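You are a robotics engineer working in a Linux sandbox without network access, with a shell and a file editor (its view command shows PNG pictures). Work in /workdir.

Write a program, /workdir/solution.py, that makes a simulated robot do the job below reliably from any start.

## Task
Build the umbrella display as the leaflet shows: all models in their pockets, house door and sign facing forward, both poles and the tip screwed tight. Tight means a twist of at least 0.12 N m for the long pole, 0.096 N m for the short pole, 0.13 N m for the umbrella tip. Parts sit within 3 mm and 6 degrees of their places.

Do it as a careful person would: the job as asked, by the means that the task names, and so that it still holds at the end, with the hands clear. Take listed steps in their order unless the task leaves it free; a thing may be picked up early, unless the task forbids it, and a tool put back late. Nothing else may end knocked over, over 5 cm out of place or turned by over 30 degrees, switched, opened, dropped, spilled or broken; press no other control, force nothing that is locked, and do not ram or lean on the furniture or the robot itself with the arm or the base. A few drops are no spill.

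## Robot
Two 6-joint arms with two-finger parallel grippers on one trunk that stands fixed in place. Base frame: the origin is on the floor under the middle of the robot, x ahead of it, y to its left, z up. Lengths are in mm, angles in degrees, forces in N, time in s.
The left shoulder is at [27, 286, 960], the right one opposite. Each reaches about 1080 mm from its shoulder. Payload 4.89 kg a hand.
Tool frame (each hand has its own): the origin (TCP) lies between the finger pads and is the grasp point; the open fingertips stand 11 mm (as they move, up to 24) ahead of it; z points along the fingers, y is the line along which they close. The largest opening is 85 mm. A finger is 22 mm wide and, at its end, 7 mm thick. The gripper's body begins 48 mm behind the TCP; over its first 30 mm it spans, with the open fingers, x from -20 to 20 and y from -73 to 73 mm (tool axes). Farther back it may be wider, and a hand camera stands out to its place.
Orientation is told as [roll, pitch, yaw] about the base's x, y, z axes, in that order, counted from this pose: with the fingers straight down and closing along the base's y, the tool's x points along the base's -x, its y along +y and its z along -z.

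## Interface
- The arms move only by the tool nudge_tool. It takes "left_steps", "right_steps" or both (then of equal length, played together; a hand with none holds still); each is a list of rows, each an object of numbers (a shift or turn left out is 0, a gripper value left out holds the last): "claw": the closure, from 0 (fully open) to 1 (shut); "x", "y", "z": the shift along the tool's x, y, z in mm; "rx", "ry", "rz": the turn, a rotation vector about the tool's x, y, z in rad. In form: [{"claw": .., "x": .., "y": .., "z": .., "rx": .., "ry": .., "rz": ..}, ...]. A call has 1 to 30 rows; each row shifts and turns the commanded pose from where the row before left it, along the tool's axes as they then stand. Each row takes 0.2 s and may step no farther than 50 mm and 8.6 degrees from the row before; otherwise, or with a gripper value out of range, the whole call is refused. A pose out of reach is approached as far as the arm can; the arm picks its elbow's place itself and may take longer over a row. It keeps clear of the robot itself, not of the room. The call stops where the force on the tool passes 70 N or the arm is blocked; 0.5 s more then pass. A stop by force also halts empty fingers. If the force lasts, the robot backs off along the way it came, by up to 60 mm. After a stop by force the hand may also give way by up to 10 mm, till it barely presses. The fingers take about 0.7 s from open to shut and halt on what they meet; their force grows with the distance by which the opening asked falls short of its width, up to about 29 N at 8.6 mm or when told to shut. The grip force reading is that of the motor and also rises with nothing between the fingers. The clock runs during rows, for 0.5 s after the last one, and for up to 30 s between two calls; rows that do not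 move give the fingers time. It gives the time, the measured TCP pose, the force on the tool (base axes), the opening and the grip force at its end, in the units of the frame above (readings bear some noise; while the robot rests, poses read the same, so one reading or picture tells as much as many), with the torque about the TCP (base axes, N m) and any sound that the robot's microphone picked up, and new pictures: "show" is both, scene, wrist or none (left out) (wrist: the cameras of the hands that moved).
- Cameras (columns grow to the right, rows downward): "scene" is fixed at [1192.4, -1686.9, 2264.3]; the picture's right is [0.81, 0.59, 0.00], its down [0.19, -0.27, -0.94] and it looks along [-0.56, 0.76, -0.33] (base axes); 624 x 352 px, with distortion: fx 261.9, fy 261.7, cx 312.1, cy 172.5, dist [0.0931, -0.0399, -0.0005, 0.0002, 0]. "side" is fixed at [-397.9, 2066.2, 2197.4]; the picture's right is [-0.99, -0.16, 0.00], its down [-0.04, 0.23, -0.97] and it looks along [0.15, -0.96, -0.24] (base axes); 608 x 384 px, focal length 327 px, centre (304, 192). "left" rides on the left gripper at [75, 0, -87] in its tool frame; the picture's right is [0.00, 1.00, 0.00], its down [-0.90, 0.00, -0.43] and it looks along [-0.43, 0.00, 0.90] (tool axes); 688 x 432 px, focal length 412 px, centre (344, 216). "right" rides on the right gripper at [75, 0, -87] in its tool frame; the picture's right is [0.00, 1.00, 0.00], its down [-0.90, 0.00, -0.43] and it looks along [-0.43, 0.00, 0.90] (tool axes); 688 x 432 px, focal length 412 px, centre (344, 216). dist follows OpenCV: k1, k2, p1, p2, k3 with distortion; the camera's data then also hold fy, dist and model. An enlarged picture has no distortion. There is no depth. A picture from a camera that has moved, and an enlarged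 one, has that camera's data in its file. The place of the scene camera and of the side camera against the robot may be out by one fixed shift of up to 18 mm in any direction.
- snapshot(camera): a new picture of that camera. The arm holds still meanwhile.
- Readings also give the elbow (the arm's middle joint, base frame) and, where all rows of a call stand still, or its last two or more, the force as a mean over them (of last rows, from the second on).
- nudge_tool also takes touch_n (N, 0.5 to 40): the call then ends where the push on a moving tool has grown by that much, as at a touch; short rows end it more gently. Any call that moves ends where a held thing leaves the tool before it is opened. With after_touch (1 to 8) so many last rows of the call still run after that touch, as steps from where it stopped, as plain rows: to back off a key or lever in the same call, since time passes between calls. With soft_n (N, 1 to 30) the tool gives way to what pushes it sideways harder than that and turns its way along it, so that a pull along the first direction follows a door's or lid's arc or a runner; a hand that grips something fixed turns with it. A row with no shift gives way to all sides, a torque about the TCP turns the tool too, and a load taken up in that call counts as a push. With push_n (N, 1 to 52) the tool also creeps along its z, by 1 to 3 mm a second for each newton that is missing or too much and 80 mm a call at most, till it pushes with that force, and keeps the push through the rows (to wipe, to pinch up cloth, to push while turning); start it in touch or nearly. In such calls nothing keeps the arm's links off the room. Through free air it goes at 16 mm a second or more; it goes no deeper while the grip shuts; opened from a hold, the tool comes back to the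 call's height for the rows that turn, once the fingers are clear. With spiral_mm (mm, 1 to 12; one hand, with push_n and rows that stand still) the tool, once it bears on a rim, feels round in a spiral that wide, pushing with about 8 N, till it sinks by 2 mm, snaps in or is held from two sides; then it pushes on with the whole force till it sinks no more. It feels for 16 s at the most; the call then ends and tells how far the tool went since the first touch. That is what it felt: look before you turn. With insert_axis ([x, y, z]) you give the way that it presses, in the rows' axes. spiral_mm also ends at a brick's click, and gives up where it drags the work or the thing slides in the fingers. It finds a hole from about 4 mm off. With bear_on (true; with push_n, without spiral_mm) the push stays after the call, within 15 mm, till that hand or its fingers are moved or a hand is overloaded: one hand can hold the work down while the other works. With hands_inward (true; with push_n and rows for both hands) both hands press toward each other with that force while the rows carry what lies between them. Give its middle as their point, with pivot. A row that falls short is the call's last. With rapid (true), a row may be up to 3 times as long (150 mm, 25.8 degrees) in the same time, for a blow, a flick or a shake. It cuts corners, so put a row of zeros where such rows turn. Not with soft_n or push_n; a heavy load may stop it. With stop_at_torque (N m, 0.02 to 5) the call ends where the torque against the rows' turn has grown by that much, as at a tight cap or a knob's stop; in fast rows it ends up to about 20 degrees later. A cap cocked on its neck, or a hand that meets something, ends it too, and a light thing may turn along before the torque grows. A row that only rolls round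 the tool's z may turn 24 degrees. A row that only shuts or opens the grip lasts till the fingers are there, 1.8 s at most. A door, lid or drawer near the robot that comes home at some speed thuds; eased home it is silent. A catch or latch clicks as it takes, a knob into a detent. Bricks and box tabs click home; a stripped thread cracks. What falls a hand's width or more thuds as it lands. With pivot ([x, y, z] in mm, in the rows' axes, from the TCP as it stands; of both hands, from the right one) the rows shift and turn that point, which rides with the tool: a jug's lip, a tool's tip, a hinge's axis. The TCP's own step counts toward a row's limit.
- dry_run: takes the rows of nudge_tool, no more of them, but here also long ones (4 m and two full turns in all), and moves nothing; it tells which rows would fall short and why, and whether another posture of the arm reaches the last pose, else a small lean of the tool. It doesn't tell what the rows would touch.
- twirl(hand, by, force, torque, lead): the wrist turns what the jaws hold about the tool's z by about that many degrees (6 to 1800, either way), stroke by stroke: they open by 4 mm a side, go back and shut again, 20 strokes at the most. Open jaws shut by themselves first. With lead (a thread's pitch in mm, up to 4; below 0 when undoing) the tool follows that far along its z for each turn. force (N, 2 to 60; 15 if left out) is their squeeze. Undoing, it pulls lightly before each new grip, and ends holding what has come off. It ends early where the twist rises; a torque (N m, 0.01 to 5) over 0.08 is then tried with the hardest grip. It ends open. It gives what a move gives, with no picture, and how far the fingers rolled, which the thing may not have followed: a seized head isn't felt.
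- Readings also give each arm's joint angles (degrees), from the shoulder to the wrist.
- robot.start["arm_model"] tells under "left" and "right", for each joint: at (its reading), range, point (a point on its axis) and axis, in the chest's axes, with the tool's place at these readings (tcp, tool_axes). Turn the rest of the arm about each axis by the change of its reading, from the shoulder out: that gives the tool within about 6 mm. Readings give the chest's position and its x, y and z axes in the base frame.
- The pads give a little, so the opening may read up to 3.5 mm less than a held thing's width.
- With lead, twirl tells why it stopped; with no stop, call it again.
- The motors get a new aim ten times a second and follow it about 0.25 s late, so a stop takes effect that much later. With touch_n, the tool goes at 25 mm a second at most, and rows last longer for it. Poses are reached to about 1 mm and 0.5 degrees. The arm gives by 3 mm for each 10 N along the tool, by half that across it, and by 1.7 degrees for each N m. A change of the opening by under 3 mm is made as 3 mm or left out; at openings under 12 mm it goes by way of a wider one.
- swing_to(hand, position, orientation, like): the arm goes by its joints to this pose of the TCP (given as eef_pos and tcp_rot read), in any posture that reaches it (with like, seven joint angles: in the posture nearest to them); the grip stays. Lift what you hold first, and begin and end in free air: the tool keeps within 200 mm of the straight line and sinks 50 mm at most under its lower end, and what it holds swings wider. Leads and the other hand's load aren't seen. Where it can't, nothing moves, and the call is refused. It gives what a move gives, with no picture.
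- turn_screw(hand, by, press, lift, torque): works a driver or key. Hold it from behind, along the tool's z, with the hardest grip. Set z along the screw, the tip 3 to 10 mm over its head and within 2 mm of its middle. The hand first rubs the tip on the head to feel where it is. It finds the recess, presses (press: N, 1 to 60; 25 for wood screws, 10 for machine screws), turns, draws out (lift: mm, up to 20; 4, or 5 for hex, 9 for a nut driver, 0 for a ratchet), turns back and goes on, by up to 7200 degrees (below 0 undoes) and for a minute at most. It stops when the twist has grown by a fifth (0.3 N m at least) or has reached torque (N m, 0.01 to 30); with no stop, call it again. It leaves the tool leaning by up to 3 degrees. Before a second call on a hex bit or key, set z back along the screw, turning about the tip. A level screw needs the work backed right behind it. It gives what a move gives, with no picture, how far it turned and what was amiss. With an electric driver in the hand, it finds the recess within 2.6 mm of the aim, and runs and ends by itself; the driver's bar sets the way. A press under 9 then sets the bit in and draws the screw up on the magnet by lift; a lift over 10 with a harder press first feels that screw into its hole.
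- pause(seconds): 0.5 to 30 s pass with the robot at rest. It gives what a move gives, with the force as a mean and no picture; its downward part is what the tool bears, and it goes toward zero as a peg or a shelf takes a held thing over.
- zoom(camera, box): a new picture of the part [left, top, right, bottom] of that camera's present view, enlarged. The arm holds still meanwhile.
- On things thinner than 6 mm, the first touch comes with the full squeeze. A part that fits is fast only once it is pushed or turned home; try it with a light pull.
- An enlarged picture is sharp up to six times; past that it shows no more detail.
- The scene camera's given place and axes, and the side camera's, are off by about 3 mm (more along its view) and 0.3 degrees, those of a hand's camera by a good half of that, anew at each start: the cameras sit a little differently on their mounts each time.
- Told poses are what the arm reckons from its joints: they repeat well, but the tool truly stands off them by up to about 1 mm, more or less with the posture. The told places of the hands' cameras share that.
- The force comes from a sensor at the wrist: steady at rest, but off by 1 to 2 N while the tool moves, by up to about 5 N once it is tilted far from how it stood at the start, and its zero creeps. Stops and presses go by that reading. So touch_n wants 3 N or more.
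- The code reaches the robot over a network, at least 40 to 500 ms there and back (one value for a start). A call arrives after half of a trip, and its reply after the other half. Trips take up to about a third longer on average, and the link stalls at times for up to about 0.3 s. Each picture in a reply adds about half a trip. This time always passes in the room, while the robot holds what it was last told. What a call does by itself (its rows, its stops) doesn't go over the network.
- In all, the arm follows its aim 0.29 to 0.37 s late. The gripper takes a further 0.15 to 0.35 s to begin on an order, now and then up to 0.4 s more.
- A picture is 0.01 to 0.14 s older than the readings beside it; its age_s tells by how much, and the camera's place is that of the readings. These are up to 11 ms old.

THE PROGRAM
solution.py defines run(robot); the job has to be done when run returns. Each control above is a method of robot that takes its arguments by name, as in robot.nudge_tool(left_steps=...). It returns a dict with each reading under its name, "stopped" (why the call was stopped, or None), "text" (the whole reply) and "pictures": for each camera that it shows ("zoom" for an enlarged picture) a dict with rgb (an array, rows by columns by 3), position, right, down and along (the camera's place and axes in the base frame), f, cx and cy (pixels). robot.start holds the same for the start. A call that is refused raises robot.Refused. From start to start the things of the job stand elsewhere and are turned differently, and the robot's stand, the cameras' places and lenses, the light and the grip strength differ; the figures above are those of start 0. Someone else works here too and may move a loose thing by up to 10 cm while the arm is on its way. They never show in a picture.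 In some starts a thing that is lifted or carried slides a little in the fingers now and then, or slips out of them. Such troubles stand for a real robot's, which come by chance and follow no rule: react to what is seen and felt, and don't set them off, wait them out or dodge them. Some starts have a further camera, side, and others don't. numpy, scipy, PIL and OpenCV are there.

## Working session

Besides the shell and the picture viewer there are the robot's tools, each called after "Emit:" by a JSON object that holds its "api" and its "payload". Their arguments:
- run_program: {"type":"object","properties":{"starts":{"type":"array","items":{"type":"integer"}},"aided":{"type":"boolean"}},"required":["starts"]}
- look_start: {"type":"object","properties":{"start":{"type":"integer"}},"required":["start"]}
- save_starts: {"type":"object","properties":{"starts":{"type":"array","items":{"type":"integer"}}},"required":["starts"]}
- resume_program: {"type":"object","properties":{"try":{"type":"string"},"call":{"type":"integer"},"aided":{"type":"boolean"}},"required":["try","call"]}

Start 0 reads:
clock: 0.0
left_eef_pos: [536.2, 165.0, 994.0]
left_tcp_rot: [0.1, -0.1, -0.1]
left_wrist_force: [0.0, 0.0, 0.0]
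left_wrist_torque: [0.0, 0.0, 0.0]
left_grip_width: 85.1
left_grip_force: 0.0
left_joint angles: [13.8, 8.0, 0.0, 103.8, 111.8, 90.1, 13.7]
left_elbow: [115.8, 398.9, 1380.9]
right_eef_pos: [680.5, -421.9, 1039.7]
right_tcp_rot: [0.0, 0.0, 0.0]
right_wrist_force: [0.0, 0.0, 0.0]
right_wrist_torque: [0.0, 0.0, 0.0]
right_grip_width: 85.1
right_grip_force: 0.1
right_joint angles: [-12.6, 16.9, 0.0, 85.6, 102.5, 90.0, -12.6]
right_elbow: [182.1, -439.9, 1367.0]
chest position: [0.0, -0.1, 960.1]
chest axes: [[1.0, -0.0002, 0.0], [0.0002, 1.0, 0.0], [0.0, 0.0, 1.0]]
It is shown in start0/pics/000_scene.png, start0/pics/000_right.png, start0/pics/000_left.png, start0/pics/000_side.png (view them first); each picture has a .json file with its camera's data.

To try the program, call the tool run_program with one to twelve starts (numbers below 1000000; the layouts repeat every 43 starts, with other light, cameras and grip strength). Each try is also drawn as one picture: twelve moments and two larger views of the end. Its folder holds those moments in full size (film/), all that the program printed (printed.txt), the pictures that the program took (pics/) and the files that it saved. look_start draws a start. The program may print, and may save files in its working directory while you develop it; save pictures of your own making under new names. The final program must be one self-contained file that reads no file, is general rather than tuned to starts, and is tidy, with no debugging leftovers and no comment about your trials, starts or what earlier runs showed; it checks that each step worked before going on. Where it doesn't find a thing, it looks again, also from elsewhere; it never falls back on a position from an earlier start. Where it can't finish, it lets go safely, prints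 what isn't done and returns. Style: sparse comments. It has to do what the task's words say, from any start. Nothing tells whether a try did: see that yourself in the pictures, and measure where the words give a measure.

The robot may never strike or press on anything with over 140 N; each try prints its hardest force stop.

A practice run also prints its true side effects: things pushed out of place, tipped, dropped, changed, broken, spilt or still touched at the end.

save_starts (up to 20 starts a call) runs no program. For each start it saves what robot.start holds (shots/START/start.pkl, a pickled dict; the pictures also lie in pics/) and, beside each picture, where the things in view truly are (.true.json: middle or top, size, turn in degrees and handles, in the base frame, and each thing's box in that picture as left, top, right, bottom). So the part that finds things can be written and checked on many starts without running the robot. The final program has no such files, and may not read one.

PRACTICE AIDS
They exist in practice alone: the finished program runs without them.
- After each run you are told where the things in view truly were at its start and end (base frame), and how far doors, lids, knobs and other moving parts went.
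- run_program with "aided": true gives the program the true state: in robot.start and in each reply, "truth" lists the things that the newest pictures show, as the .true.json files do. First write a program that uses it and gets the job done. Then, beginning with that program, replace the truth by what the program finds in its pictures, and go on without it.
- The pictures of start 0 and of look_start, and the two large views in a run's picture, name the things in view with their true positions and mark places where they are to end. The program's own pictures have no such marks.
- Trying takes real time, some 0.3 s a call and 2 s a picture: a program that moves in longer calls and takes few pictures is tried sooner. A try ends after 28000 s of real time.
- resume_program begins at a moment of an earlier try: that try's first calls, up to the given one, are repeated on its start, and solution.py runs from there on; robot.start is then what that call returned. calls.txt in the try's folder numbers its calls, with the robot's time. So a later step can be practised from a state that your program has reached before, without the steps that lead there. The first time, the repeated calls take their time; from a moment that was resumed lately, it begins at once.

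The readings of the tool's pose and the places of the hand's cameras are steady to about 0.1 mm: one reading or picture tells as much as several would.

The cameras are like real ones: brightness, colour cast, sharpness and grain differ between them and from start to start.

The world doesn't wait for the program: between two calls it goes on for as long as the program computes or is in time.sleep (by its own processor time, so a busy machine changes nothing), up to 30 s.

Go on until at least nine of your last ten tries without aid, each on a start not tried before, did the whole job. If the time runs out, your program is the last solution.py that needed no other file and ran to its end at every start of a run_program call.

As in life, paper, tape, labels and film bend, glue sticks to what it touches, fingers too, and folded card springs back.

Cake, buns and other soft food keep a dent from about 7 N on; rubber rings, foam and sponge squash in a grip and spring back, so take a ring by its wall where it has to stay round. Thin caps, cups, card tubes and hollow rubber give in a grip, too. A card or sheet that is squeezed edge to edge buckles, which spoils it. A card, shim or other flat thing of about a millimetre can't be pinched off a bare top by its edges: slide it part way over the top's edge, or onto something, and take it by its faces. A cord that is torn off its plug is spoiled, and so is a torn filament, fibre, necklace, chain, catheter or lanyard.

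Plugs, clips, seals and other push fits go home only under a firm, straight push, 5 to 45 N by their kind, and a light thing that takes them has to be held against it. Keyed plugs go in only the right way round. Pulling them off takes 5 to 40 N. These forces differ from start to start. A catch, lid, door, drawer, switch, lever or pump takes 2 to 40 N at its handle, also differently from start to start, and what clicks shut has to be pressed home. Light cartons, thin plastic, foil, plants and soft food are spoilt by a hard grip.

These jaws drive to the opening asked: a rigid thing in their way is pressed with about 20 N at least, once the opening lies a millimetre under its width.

```bash
cd /workdir; ls -laR . | head -50; cat start0/pics/*.json; nproc; free -g; python3 -V; python3 -c "import cv2, numpy, scipy; print(cv2.__version__, numpy.__version__, scipy.__version__)"
```

```text
.:
total 16
drwxr-xr-x  4 agent agent 4096 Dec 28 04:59 .
drwxr-xr-x 22 root  root  4096 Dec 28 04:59 ..
drwxr-xr-x  2 agent agent 4096 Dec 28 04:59 pics
drwxr-xr-x  3 agent agent 4096 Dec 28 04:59 start0

./pics:
total 8
drwxr-xr-x 2 agent agent 4096 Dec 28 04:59 .
drwxr-xr-x 4 agent agent 4096 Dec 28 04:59 ..

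./start0:
total 12
drwxr-xr-x 3 agent agent 4096 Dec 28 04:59 .
drwxr-xr-x 4 agent agent 4096 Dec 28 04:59 ..
drwxr-xr-x 2 agent agent 4096 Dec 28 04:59 pics

./start0/pics:
total 1456
drwxr-xr-x 2 agent agent   4096 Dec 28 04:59 .
drwxr-xr-x 3 agent agent   4096 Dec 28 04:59 ..
-rw-r--r-- 1 agent agent    193 Jan  1  1970 000_left.json
-rw-r--r-- 1 agent agent 429459 Jan  1  1970 000_left.png
-rw-r--r-- 1 agent agent    195 Jan  1  1970 000_right.json
-rw-r--r-- 1 agent agent 339317 Jan  1  1970 000_right.png
-rw-r--r-- 1 agent agent    277 Jan  1  1970 000_scene.json
-rw-r--r-- 1 agent agent 336205 Jan  1  1970 000_scene.png
-rw-r--r-- 1 agent agent    196 Jan  1  1970 000_side.json
-rw-r--r-- 1 agent agent 352641 Jan  1  1970 000_side.png
{"position": [460.6, 165.3, 1081.8], "right": [0.0016, 1.0, 0.0019], "down": [0.9023, -0.0023, 0.4312], "along": [0.4312, 0.0011, -0.9023], "f": 412.4, "cx": 344.0, "cy": 216.0, "age_s": 0.049}{"position": [606.9, -422.4, 1126.2], "right": [-0.0005, 1.0, -0.0001], "down": [0.9028, 0.0004, 0.4301], "along": [0.4301, 0.0001, -0.9028], "f": 412.4, "cx": 344.0, "cy": 216.0, "age_s": 0.039}{"position": [1192.4, -1686.9, 2264.3], "right": [0.8087, 0.5883, 0.0], "down": [0.1944, -0.2673, -0.9438], "along": [-0.5552, 0.7632, -0.3305], "f": 261.9, "cx": 312.1, "cy": 172.5, "fy": 261.7, "dist": [0.0931, -0.0399, -0.0005, 0.0002, 0], "model": "radial", "age_s": 0.024}{"position": [-397.9, 2066.2, 2197.4], "right": [-0.9878, -0.156, 0.0], "down": [-0.0367, 0.2326, -0.9719], "along": [0.1516, -0.96, -0.2355], "f": 327.1, "cx": 304.0, "cy": 192.0, "age_s": 0.049}2
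               total        used        free      shared  buff/cache   available
Mem:               3           0           3           0           0           3
Swap:              0           0           0
Python 3.13.15
4.12.0 2.3.5 1.16.1
```

View /workdir/start0/pics/000_scene.png

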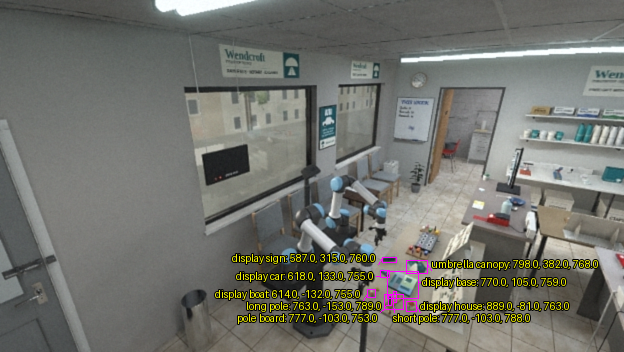

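View /workdir/start0/pics/000_right.png

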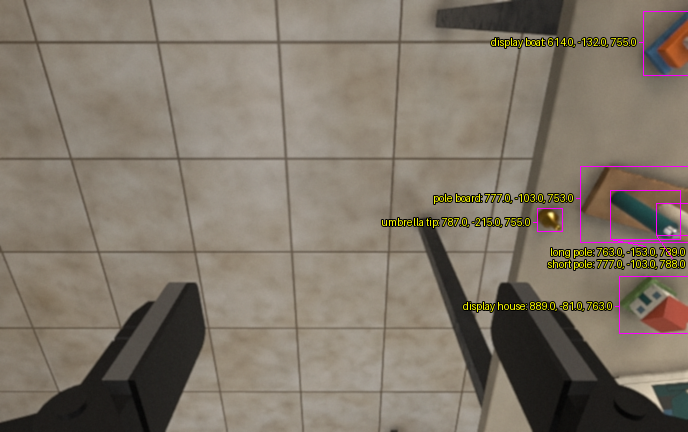

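View /workdir/start0/pics/000_left.png

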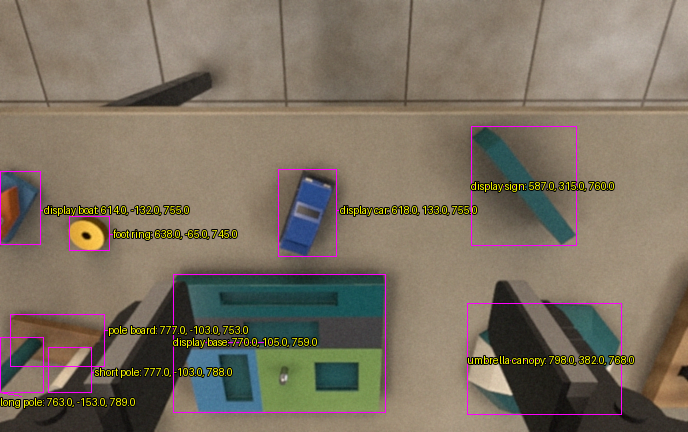

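View /workdir/start0/pics/000_side.png

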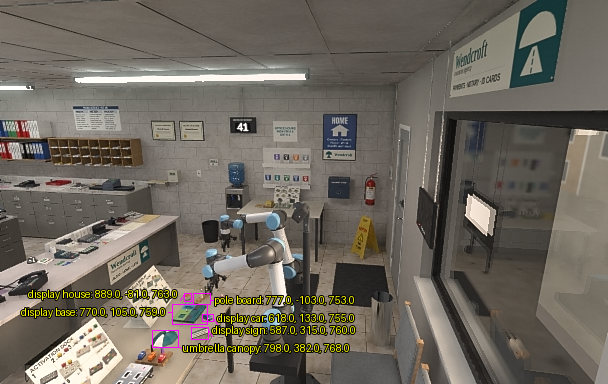

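Emit:
{"api": "save_starts", "payload": {"starts": [0,1,2,3,4,5,6,7,8,9,10,11,12,13,14,15,16,17,18,19]}}

```text
shots/0: start.pkl, pics/000_scene.true.json, pics/000_right.true.json, pics/000_left.true.json, pics/000_side.true.json
shots/1: start.pkl, pics/000_scene.true.json, pics/000_right.true.json, pics/000_left.true.json
shots/2: start.pkl, pics/000_scene.true.json, pics/000_right.true.json, pics/000_left.true.json, pics/000_side.true.json
shots/3: start.pkl, pics/000_scene.true.json, pics/000_right.true.json, pics/000_left.true.json, pics/000_side.true.json
shots/4: start.pkl, pics/000_scene.true.json, pics/000_right.true.json, pics/000_left.true.json, pics/000_side.true.json
shots/5: start.pkl, pics/000_scene.true.json, pics/000_right.true.json, pics/000_left.true.json, pics/000_side.true.json
shots/6: start.pkl, pics/000_scene.true.json, pics/000_right.true.json, pics/000_left.true.json, pics/000_side.true.json
shots/7: start.pkl, pics/000_scene.true.json, pics/000_right.true.json, pics/000_left.true.json, pics/000_side.true.json
shots/8: start.pkl, pics/000_scene.true.json, pics/000_right.true.json, pics/000_left.true.json, pics/000_side.true.json
shots/9: start.pkl, pics/000_scene.true.json, pics/000_right.true.json, pics/000_left.true.json, pics/000_side.true.json
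shots/10: start.pkl, pics/000_scene.true.json, pics/000_right.true.json, pics/000_left.true.json, pics/000_side.true.json
shots/11: start.pkl, pics/000_scene.true.json, pics/000_right.true.json, pics/000_left.true.json, pics/000_side.true.json
shots/12: start.pkl, pics/000_scene.true.json, pics/000_right.true.json, pics/000_left.true.json, pics/000_side.true.json
shots/13: start.pkl, pics/000_scene.true.json, pics/000_right.true.json, pics/000_left.true.json, pics/000_side.true.json
shots/14: start.pkl, pics/000_scene.true.json, pics/000_right.true.json, pics/000_left.true.json, pics/000_side.true.json
shots/15: start.pkl, pics/000_scene.true.json, pics/000_right.true.json, pics/000_left.true.json, pics/000_side.true.json
shots/16: start.pkl, pics/000_scene.true.json, pics/000_right.true.json, pics/000_left.true.json, pics/000_side.true.json
shots/17: start.pkl, pics/000_scene.true.json, pics/000_right.true.json, pics/000_left.true.json, pics/000_side.true.json
shots/18: start.pkl, pics/000_scene.true.json, pics/000_right.true.json, pics/000_left.true.json, pics/000_side.true.json
shots/19: start.pkl, pics/000_scene.true.json, pics/000_right.true.json, pics/000_left.true.json, pics/000_side.true.json
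```

Emit:
{"api": "look_start", "payload": {"start": 1}}

```text
clock: 0.0
left_eef_pos: [519.9, 209.1, 989.2]
left_tcp_rot: [0.0, 0.0, 0.0]
left_wrist_force: [0.0, 0.0, 0.0]
left_wrist_torque: [0.0, 0.0, 0.0]
left_grip_width: 85.2
left_grip_force: 0.0
left_joint angles: [9.3, 3.6, 0.0, 109.3, 113.0, 90.0, 9.2]
left_elbow: [85.9, 409.1, 1384.0]
right_eef_pos: [535.4, -165.9, 1090.2]
right_tcp_rot: [0.1, 0.0, 0.0]
right_wrist_force: [0.0, 0.0, 0.0]
right_wrist_torque: [0.0, 0.0, 0.0]
right_grip_width: 85.2
right_grip_force: 0.0
right_joint angles: [13.7, 4.5, 0.0, 93.1, 97.6, 90.0, 13.8]
right_elbow: [91.0, -404.9, 1383.9]
chest position: [0.2, -0.0, 960.0]
chest axes: [[1.0, -0.0002, 0.0], [0.0002, 1.0, 0.0], [0.0, 0.0, 1.0]]
head pan, tilt: [14.5, 46.4]
pictures: runs/002_start1/pics/000_scene.png, runs/002_start1/pics/000_right.png, runs/002_start1/pics/000_left.png
```

```bash
cd /workdir; ls -R shots/0; cat shots/0/pics/000_scene.true.json; echo; cat shots/0/pics/000_left.true.json; echo; python3 -c "
import pickle
d=pickle.load(open('shots/0/start.pkl','rb'))
for k,v in d.items():
    if k=='pictures':
        for c,p in v.items(): print(c,{a:(b if a!='rgb' else b.shape) for a,b in p.items()})
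    else: print(k,':',v)
"
```

```text
shots/0:
pics
start.pkl

shots/0/pics:
000_left.json
000_left.png
000_left.true.json
000_right.json
000_right.png
000_right.true.json
000_scene.json
000_scene.png
000_scene.true.json
000_side.json
000_side.png
000_side.true.json
{"time_s": 0.0, "things": [{"name": "display house", "centre": [889.0, -81.0, 763.0], "size": [44.0, 40.0, 47.0], "yaw": -31.0, "tilt": 0, "foot_top_z": [740.0, 787.0], "box": [406, 301, 416, 311]}, {"name": "display boat", "centre": [614.0, -132.0, 755.0], "size": [28.0, 66.0, 31.0], "yaw": -130.0, "tilt": 0, "foot_top_z": [740.0, 771.0], "box": [367, 289, 375, 297]}, {"name": "display car", "centre": [618.0, 133.0, 755.0], "size": [72.0, 30.0, 31.0], "yaw": 160.0, "tilt": 0, "foot_top_z": [740.0, 771.0], "box": [380, 270, 389, 277]}, {"name": "display sign", "centre": [587.0, 315.0, 760.0], "size": [110.0, 14.0, 40.0], "yaw": -137.0, "tilt": 0, "foot_top_z": [740.0, 780.0], "box": [382, 257, 396, 262]}, {"name": "foot ring", "centre": [638.0, -65.0, 745.0], "size": [30.0, 30.0, 10.0], "yaw": -6.0, "tilt": 0, "foot_top_z": [740.0, 750.0]}, {"name": "umbrella canopy", "centre": [798.0, 382.0, 768.0], "size": [164.0, 164.0, 57.0], "yaw": -161.0, "tilt": 0, "foot_top_z": [740.0, 797.0], "box": [406, 260, 427, 273]}, {"name": "long pole", "centre": [763.0, -153.0, 789.0], "size": [16.0, 16.0, 79.0], "yaw": -106.0, "tilt": 0, "foot_top_z": [750.0, 829.0], "box": [388, 295, 391, 305]}, {"name": "short pole", "centre": [777.0, -103.0, 788.0], "size": [16.0, 16.0, 77.0], "yaw": -106.0, "tilt": 0, "foot_top_z": [750.0, 827.0], "box": [393, 291, 396, 302]}, {"name": "umbrella tip", "centre": [787.0, -215.0, 755.0], "size": [18.0, 18.0, 30.0], "yaw": 27.0, "tilt": 0, "foot_top_z": [740.0, 770.0]}, {"name": "display base",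 "centre": [770.0, 105.0, 759.0], "size": [200.0, 170.0, 39.0], "yaw": -90.0, "tilt": 0, "foot_top_z": [740.0, 779.0], "box": [387, 271, 418, 298]}, {"name": "pole board", "centre": [777.0, -103.0, 753.0], "size": [150.0, 50.0, 26.0], "yaw": -106.0, "tilt": 0, "foot_top_z": [740.0, 766.0], "box": [384, 294, 403, 309]}]}
{"time_s": 0.0, "things": [{"name": "display house", "centre": [889.0, -81.0, 763.0], "size": [44.0, 40.0, 47.0], "yaw": -31.0, "tilt": 0, "foot_top_z": [740.0, 787.0]}, {"name": "display boat", "centre": [614.0, -132.0, 755.0], "size": [28.0, 66.0, 31.0], "yaw": -130.0, "tilt": 0, "foot_top_z": [740.0, 771.0], "box": [0, 171, 40, 244]}, {"name": "display car", "centre": [618.0, 133.0, 755.0], "size": [72.0, 30.0, 31.0], "yaw": 160.0, "tilt": 0, "foot_top_z": [740.0, 771.0], "box": [278, 169, 336, 256]}, {"name": "display sign", "centre": [587.0, 315.0, 760.0], "size": [110.0, 14.0, 40.0], "yaw": -137.0, "tilt": 0, "foot_top_z": [740.0, 780.0], "box": [471, 126, 576, 245]}, {"name": "foot ring", "centre": [638.0, -65.0, 745.0], "size": [30.0, 30.0, 10.0], "yaw": -6.0, "tilt": 0, "foot_top_z": [740.0, 750.0], "box": [69, 216, 109, 250]}, {"name": "umbrella canopy", "centre": [798.0, 382.0, 768.0], "size": [164.0, 164.0, 57.0], "yaw": -161.0, "tilt": 0, "foot_top_z": [740.0, 797.0], "box": [467, 303, 621, 414]}, {"name": "long pole", "centre": [763.0, -153.0, 789.0], "size": [16.0, 16.0, 79.0], "yaw": -106.0, "tilt": 0, "foot_top_z": [750.0, 829.0], "box": [0, 337, 43, 392]}, {"name": "short pole", "centre": [777.0, -103.0, 788.0], "size": [16.0, 16.0, 77.0], "yaw": -106.0, "tilt": 0, "foot_top_z": [750.0, 827.0], "box": [48, 347, 91, 392]}, {"name": "umbrella tip", "centre": [787.0, -215.0, 755.0], "size": [18.0, 18.0, 30.0], "yaw": 27.0, "tilt": 0, "foot_top_z":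 [740.0, 770.0]}, {"name": "display base", "centre": [770.0, 105.0, 759.0], "size": [200.0, 170.0, 39.0], "yaw": -90.0, "tilt": 0, "foot_top_z": [740.0, 779.0], "box": [173, 274, 385, 412]}, {"name": "pole board", "centre": [777.0, -103.0, 753.0], "size": [150.0, 50.0, 26.0], "yaw": -106.0, "tilt": 0, "foot_top_z": [740.0, 766.0], "box": [10, 314, 104, 366]}]}
stopped : None
text : clock: 0.0
left_eef_pos: [536.2, 165.0, 994.0]
left_tcp_rot: [0.1, -0.1, -0.1]
left_wrist_force: [0.0, 0.0, 0.0]
left_wrist_torque: [0.0, 0.0, 0.0]
left_grip_width: 85.1
left_grip_force: 0.0
left_joint angles: [13.8, 8.0, 0.0, 103.8, 111.8, 90.1, 13.7]
left_elbow: [115.8, 398.9, 1380.9]
right_eef_pos: [680.5, -421.9, 1039.7]
right_tcp_rot: [0.0, 0.0, 0.0]
right_wrist_force: [0.0, 0.0, 0.0]
right_wrist_torque: [0.0, 0.0, 0.0]
right_grip_width: 85.1
right_grip_force: 0.1
right_joint angles: [-12.6, 16.9, 0.0, 85.6, 102.5, 90.0, -12.6]
right_elbow: [182.1, -439.9, 1367.0]
chest position: [0.0, -0.1, 960.1]
chest axes: [[1.0, -0.0002, 0.0], [0.0002, 1.0, 0.0], [0.0, 0.0, 1.0]]
clock : 0.0
left_eef_pos : [536.2, 165.0, 994.0]
left_tcp_rot : [0.1, -0.1, -0.1]
left_wrist_force : [0.0, 0.0, 0.0]
left_wrist_torque : [0.0, 0.0, 0.0]
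left_grip_width : 85.1
left_grip_force : 0.0
left_joint angles : [13.8, 8.0, 0.0, 103.8, 111.8, 90.1, 13.7]
left_elbow : [115.8, 398.9, 1380.9]
right_eef_pos : [680.5, -421.9, 1039.7]
right_tcp_rot : [0.0, 0.0, 0.0]
right_wrist_force : [0.0, 0.0, 0.0]
right_wrist_torque : [0.0, 0.0, 0.0]
right_grip_width : 85.1
right_grip_force : 0.1
right_joint angles : [-12.6, 16.9, 0.0, 85.6, 102.5, 90.0, -12.6]
right_elbow : [182.1, -439.9, 1367.0]
chest position : [0.0, -0.1, 960.1]
chest axes : [[1.0, -0.0002, 0.0], [0.0002, 1.0, 0.0], [0.0, 0.0, 1.0]]
scene {'position': array([ 1192.4, -1686.9,  2264.3]), 'right': array([0.8087, 0.5883, 0.    ]), 'down': array([ 0.1944, -0.2673, -0.9438]), 'along': array([-0.5552,  0.7632, -0.3305]), 'f': 261.9, 'cx': 312.1, 'cy': 172.5, 'fy': 261.7, 'dist': array([ 0.0931, -0.0399, -0.0005,  0.0002,  0.    ]), 'model': 'radial', 'age_s': 0.024, 'rgb': (352, 624, 3)}
right {'position': array([ 606.9, -422.4, 1126.2]), 'right': array([-5.e-04,  1.e+00, -1.e-04]), 'down': array([9.028e-01, 4.000e-04, 4.301e-01]), 'along': array([ 4.301e-01,  1.000e-04, -9.028e-01]), 'f': 412.4, 'cx': 344.0, 'cy': 216.0, 'age_s': 0.039, 'rgb': (432, 688, 3)}
left {'position': array([ 460.6,  165.3, 1081.8]), 'right': array([0.0016, 1.    , 0.0019]), 'down': array([ 0.9023, -0.0023,  0.4312]), 'along': array([ 0.4312,  0.0011, -0.9023]), 'f': 412.4, 'cx': 344.0, 'cy': 216.0, 'age_s': 0.049, 'rgb': (432, 688, 3)}
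side {'position': array([-397.9, 2066.2, 2197.4]), 'right': array([-0.9878, -0.156 ,  0.    ]), 'down': array([-0.0367,  0.2326, -0.9719]), 'along': array([ 0.1516, -0.96  , -0.2355]), 'f': 327.1, 'cx': 304.0, 'cy': 192.0, 'age_s': 0.049, 'rgb': (384, 608, 3)}
arm_model : {'left': {'at': [13.82, 7.97, 0.0, 103.76, 111.77, 90.09, 13.7], 'range': [[-170.0, 170.0], [-95.0, 112.0], [0.0, 0.0], [2.0, 164.0], [-66.0, 273.0], [-170.0, 170.0], [-175.0, 175.0]], 'point': [[60.0, 420.0, 0.0], [27.0, 286.0, 0.0], [27.0, 286.0, 0.0], [115.5, 399.1, 420.9], [469.1, 312.1, 275.8], [438.8, 188.8, 275.8], [536.0, 165.1, 175.8]], 'axis': [[0.0, 0.0, -1.0], [0.2389, 0.971, 0.0], [0.0, 0.0, 0.0], [0.2389, 0.971, 0.0], [-0.2389, -0.971, 0.0], [0.971, -0.2389, 0.0006], [-0.001, -0.0013, 1.0]], 'slides': [False, False, False, False, False, False, False], 'tcp': [536.1, 165.2, 33.8], 'tool_axes': [[-1.0, 0.0021, -0.0009], [0.0021, 1.0, 0.0013], [0.001, 0.0013, -1.0]]}, 'right': {'at': [-12.6, 16.89, 0.0, 85.62, 102.52, 90.04, -12.6], 'range': [[-170.0, 170.0], [-95.0, 112.0], [0.0, 0.0], [2.0, 164.0], [-66.0, 273.0], [-170.0, 170.0], [-175.0, 175.0]], 'point': [[60.0, -420.0, 0.0], [90.1, -285.3, 0.0], [90.1, -285.3, 0.0], [182.0, -440.1, 406.7], [555.5, -523.6, 321.8], [583.2, -399.6, 321.8], [680.8, -421.5, 221.8]], 'axis': [[0.0, 0.0, 1.0], [0.2181, 0.9759, 0.0], [0.0, 0.0, 0.0], [0.2181, 0.9759, 0.0], [-0.2181, -0.9759, 0.0], [-0.9759, 0.2181, -0.0002], [0.0001, -0.0008, -1.0]], 'slides': [False, False, False, False, False, False, False], 'tcp': [680.8, -421.6, 79.7], 'tool_axes': [[-1.0, -0.0001, -0.0001], [-0.0001, 1.0, -0.0008], [0.0001, -0.0008, -1.0]]}}
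```

Emit:
{"api": "save_starts", "payload": {"starts": [20,21,22,23,24,25,26,27,28,29,30,31]}}

```text
shots/20: start.pkl, pics/000_scene.true.json, pics/000_right.true.json, pics/000_left.true.json, pics/000_side.true.json
shots/21: start.pkl, pics/000_scene.true.json, pics/000_right.true.json, pics/000_left.true.json, pics/000_side.true.json
shots/22: start.pkl, pics/000_scene.true.json, pics/000_right.true.json, pics/000_left.true.json, pics/000_side.true.json
shots/23: start.pkl, pics/000_scene.true.json, pics/000_right.true.json, pics/000_left.true.json, pics/000_side.true.json
shots/24: start.pkl, pics/000_scene.true.json, pics/000_right.true.json, pics/000_left.true.json, pics/000_side.true.json
shots/25: start.pkl, pics/000_scene.true.json, pics/000_right.true.json, pics/000_left.true.json, pics/000_side.true.json
shots/26: start.pkl, pics/000_scene.true.json, pics/000_right.true.json, pics/000_left.true.json, pics/000_side.true.json
shots/27: start.pkl, pics/000_scene.true.json, pics/000_right.true.json, pics/000_left.true.json, pics/000_side.true.json
shots/28: start.pkl, pics/000_scene.true.json, pics/000_right.true.json, pics/000_left.true.json, pics/000_side.true.json
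shots/29: start.pkl, pics/000_scene.true.json, pics/000_right.true.json, pics/000_left.true.json, pics/000_side.true.json
shots/30: start.pkl, pics/000_scene.true.json, pics/000_right.true.json, pics/000_left.true.json, pics/000_side.true.json
shots/31: start.pkl, pics/000_scene.true.json, pics/000_right.true.json, pics/000_left.true.json, pics/000_side.true.json
```

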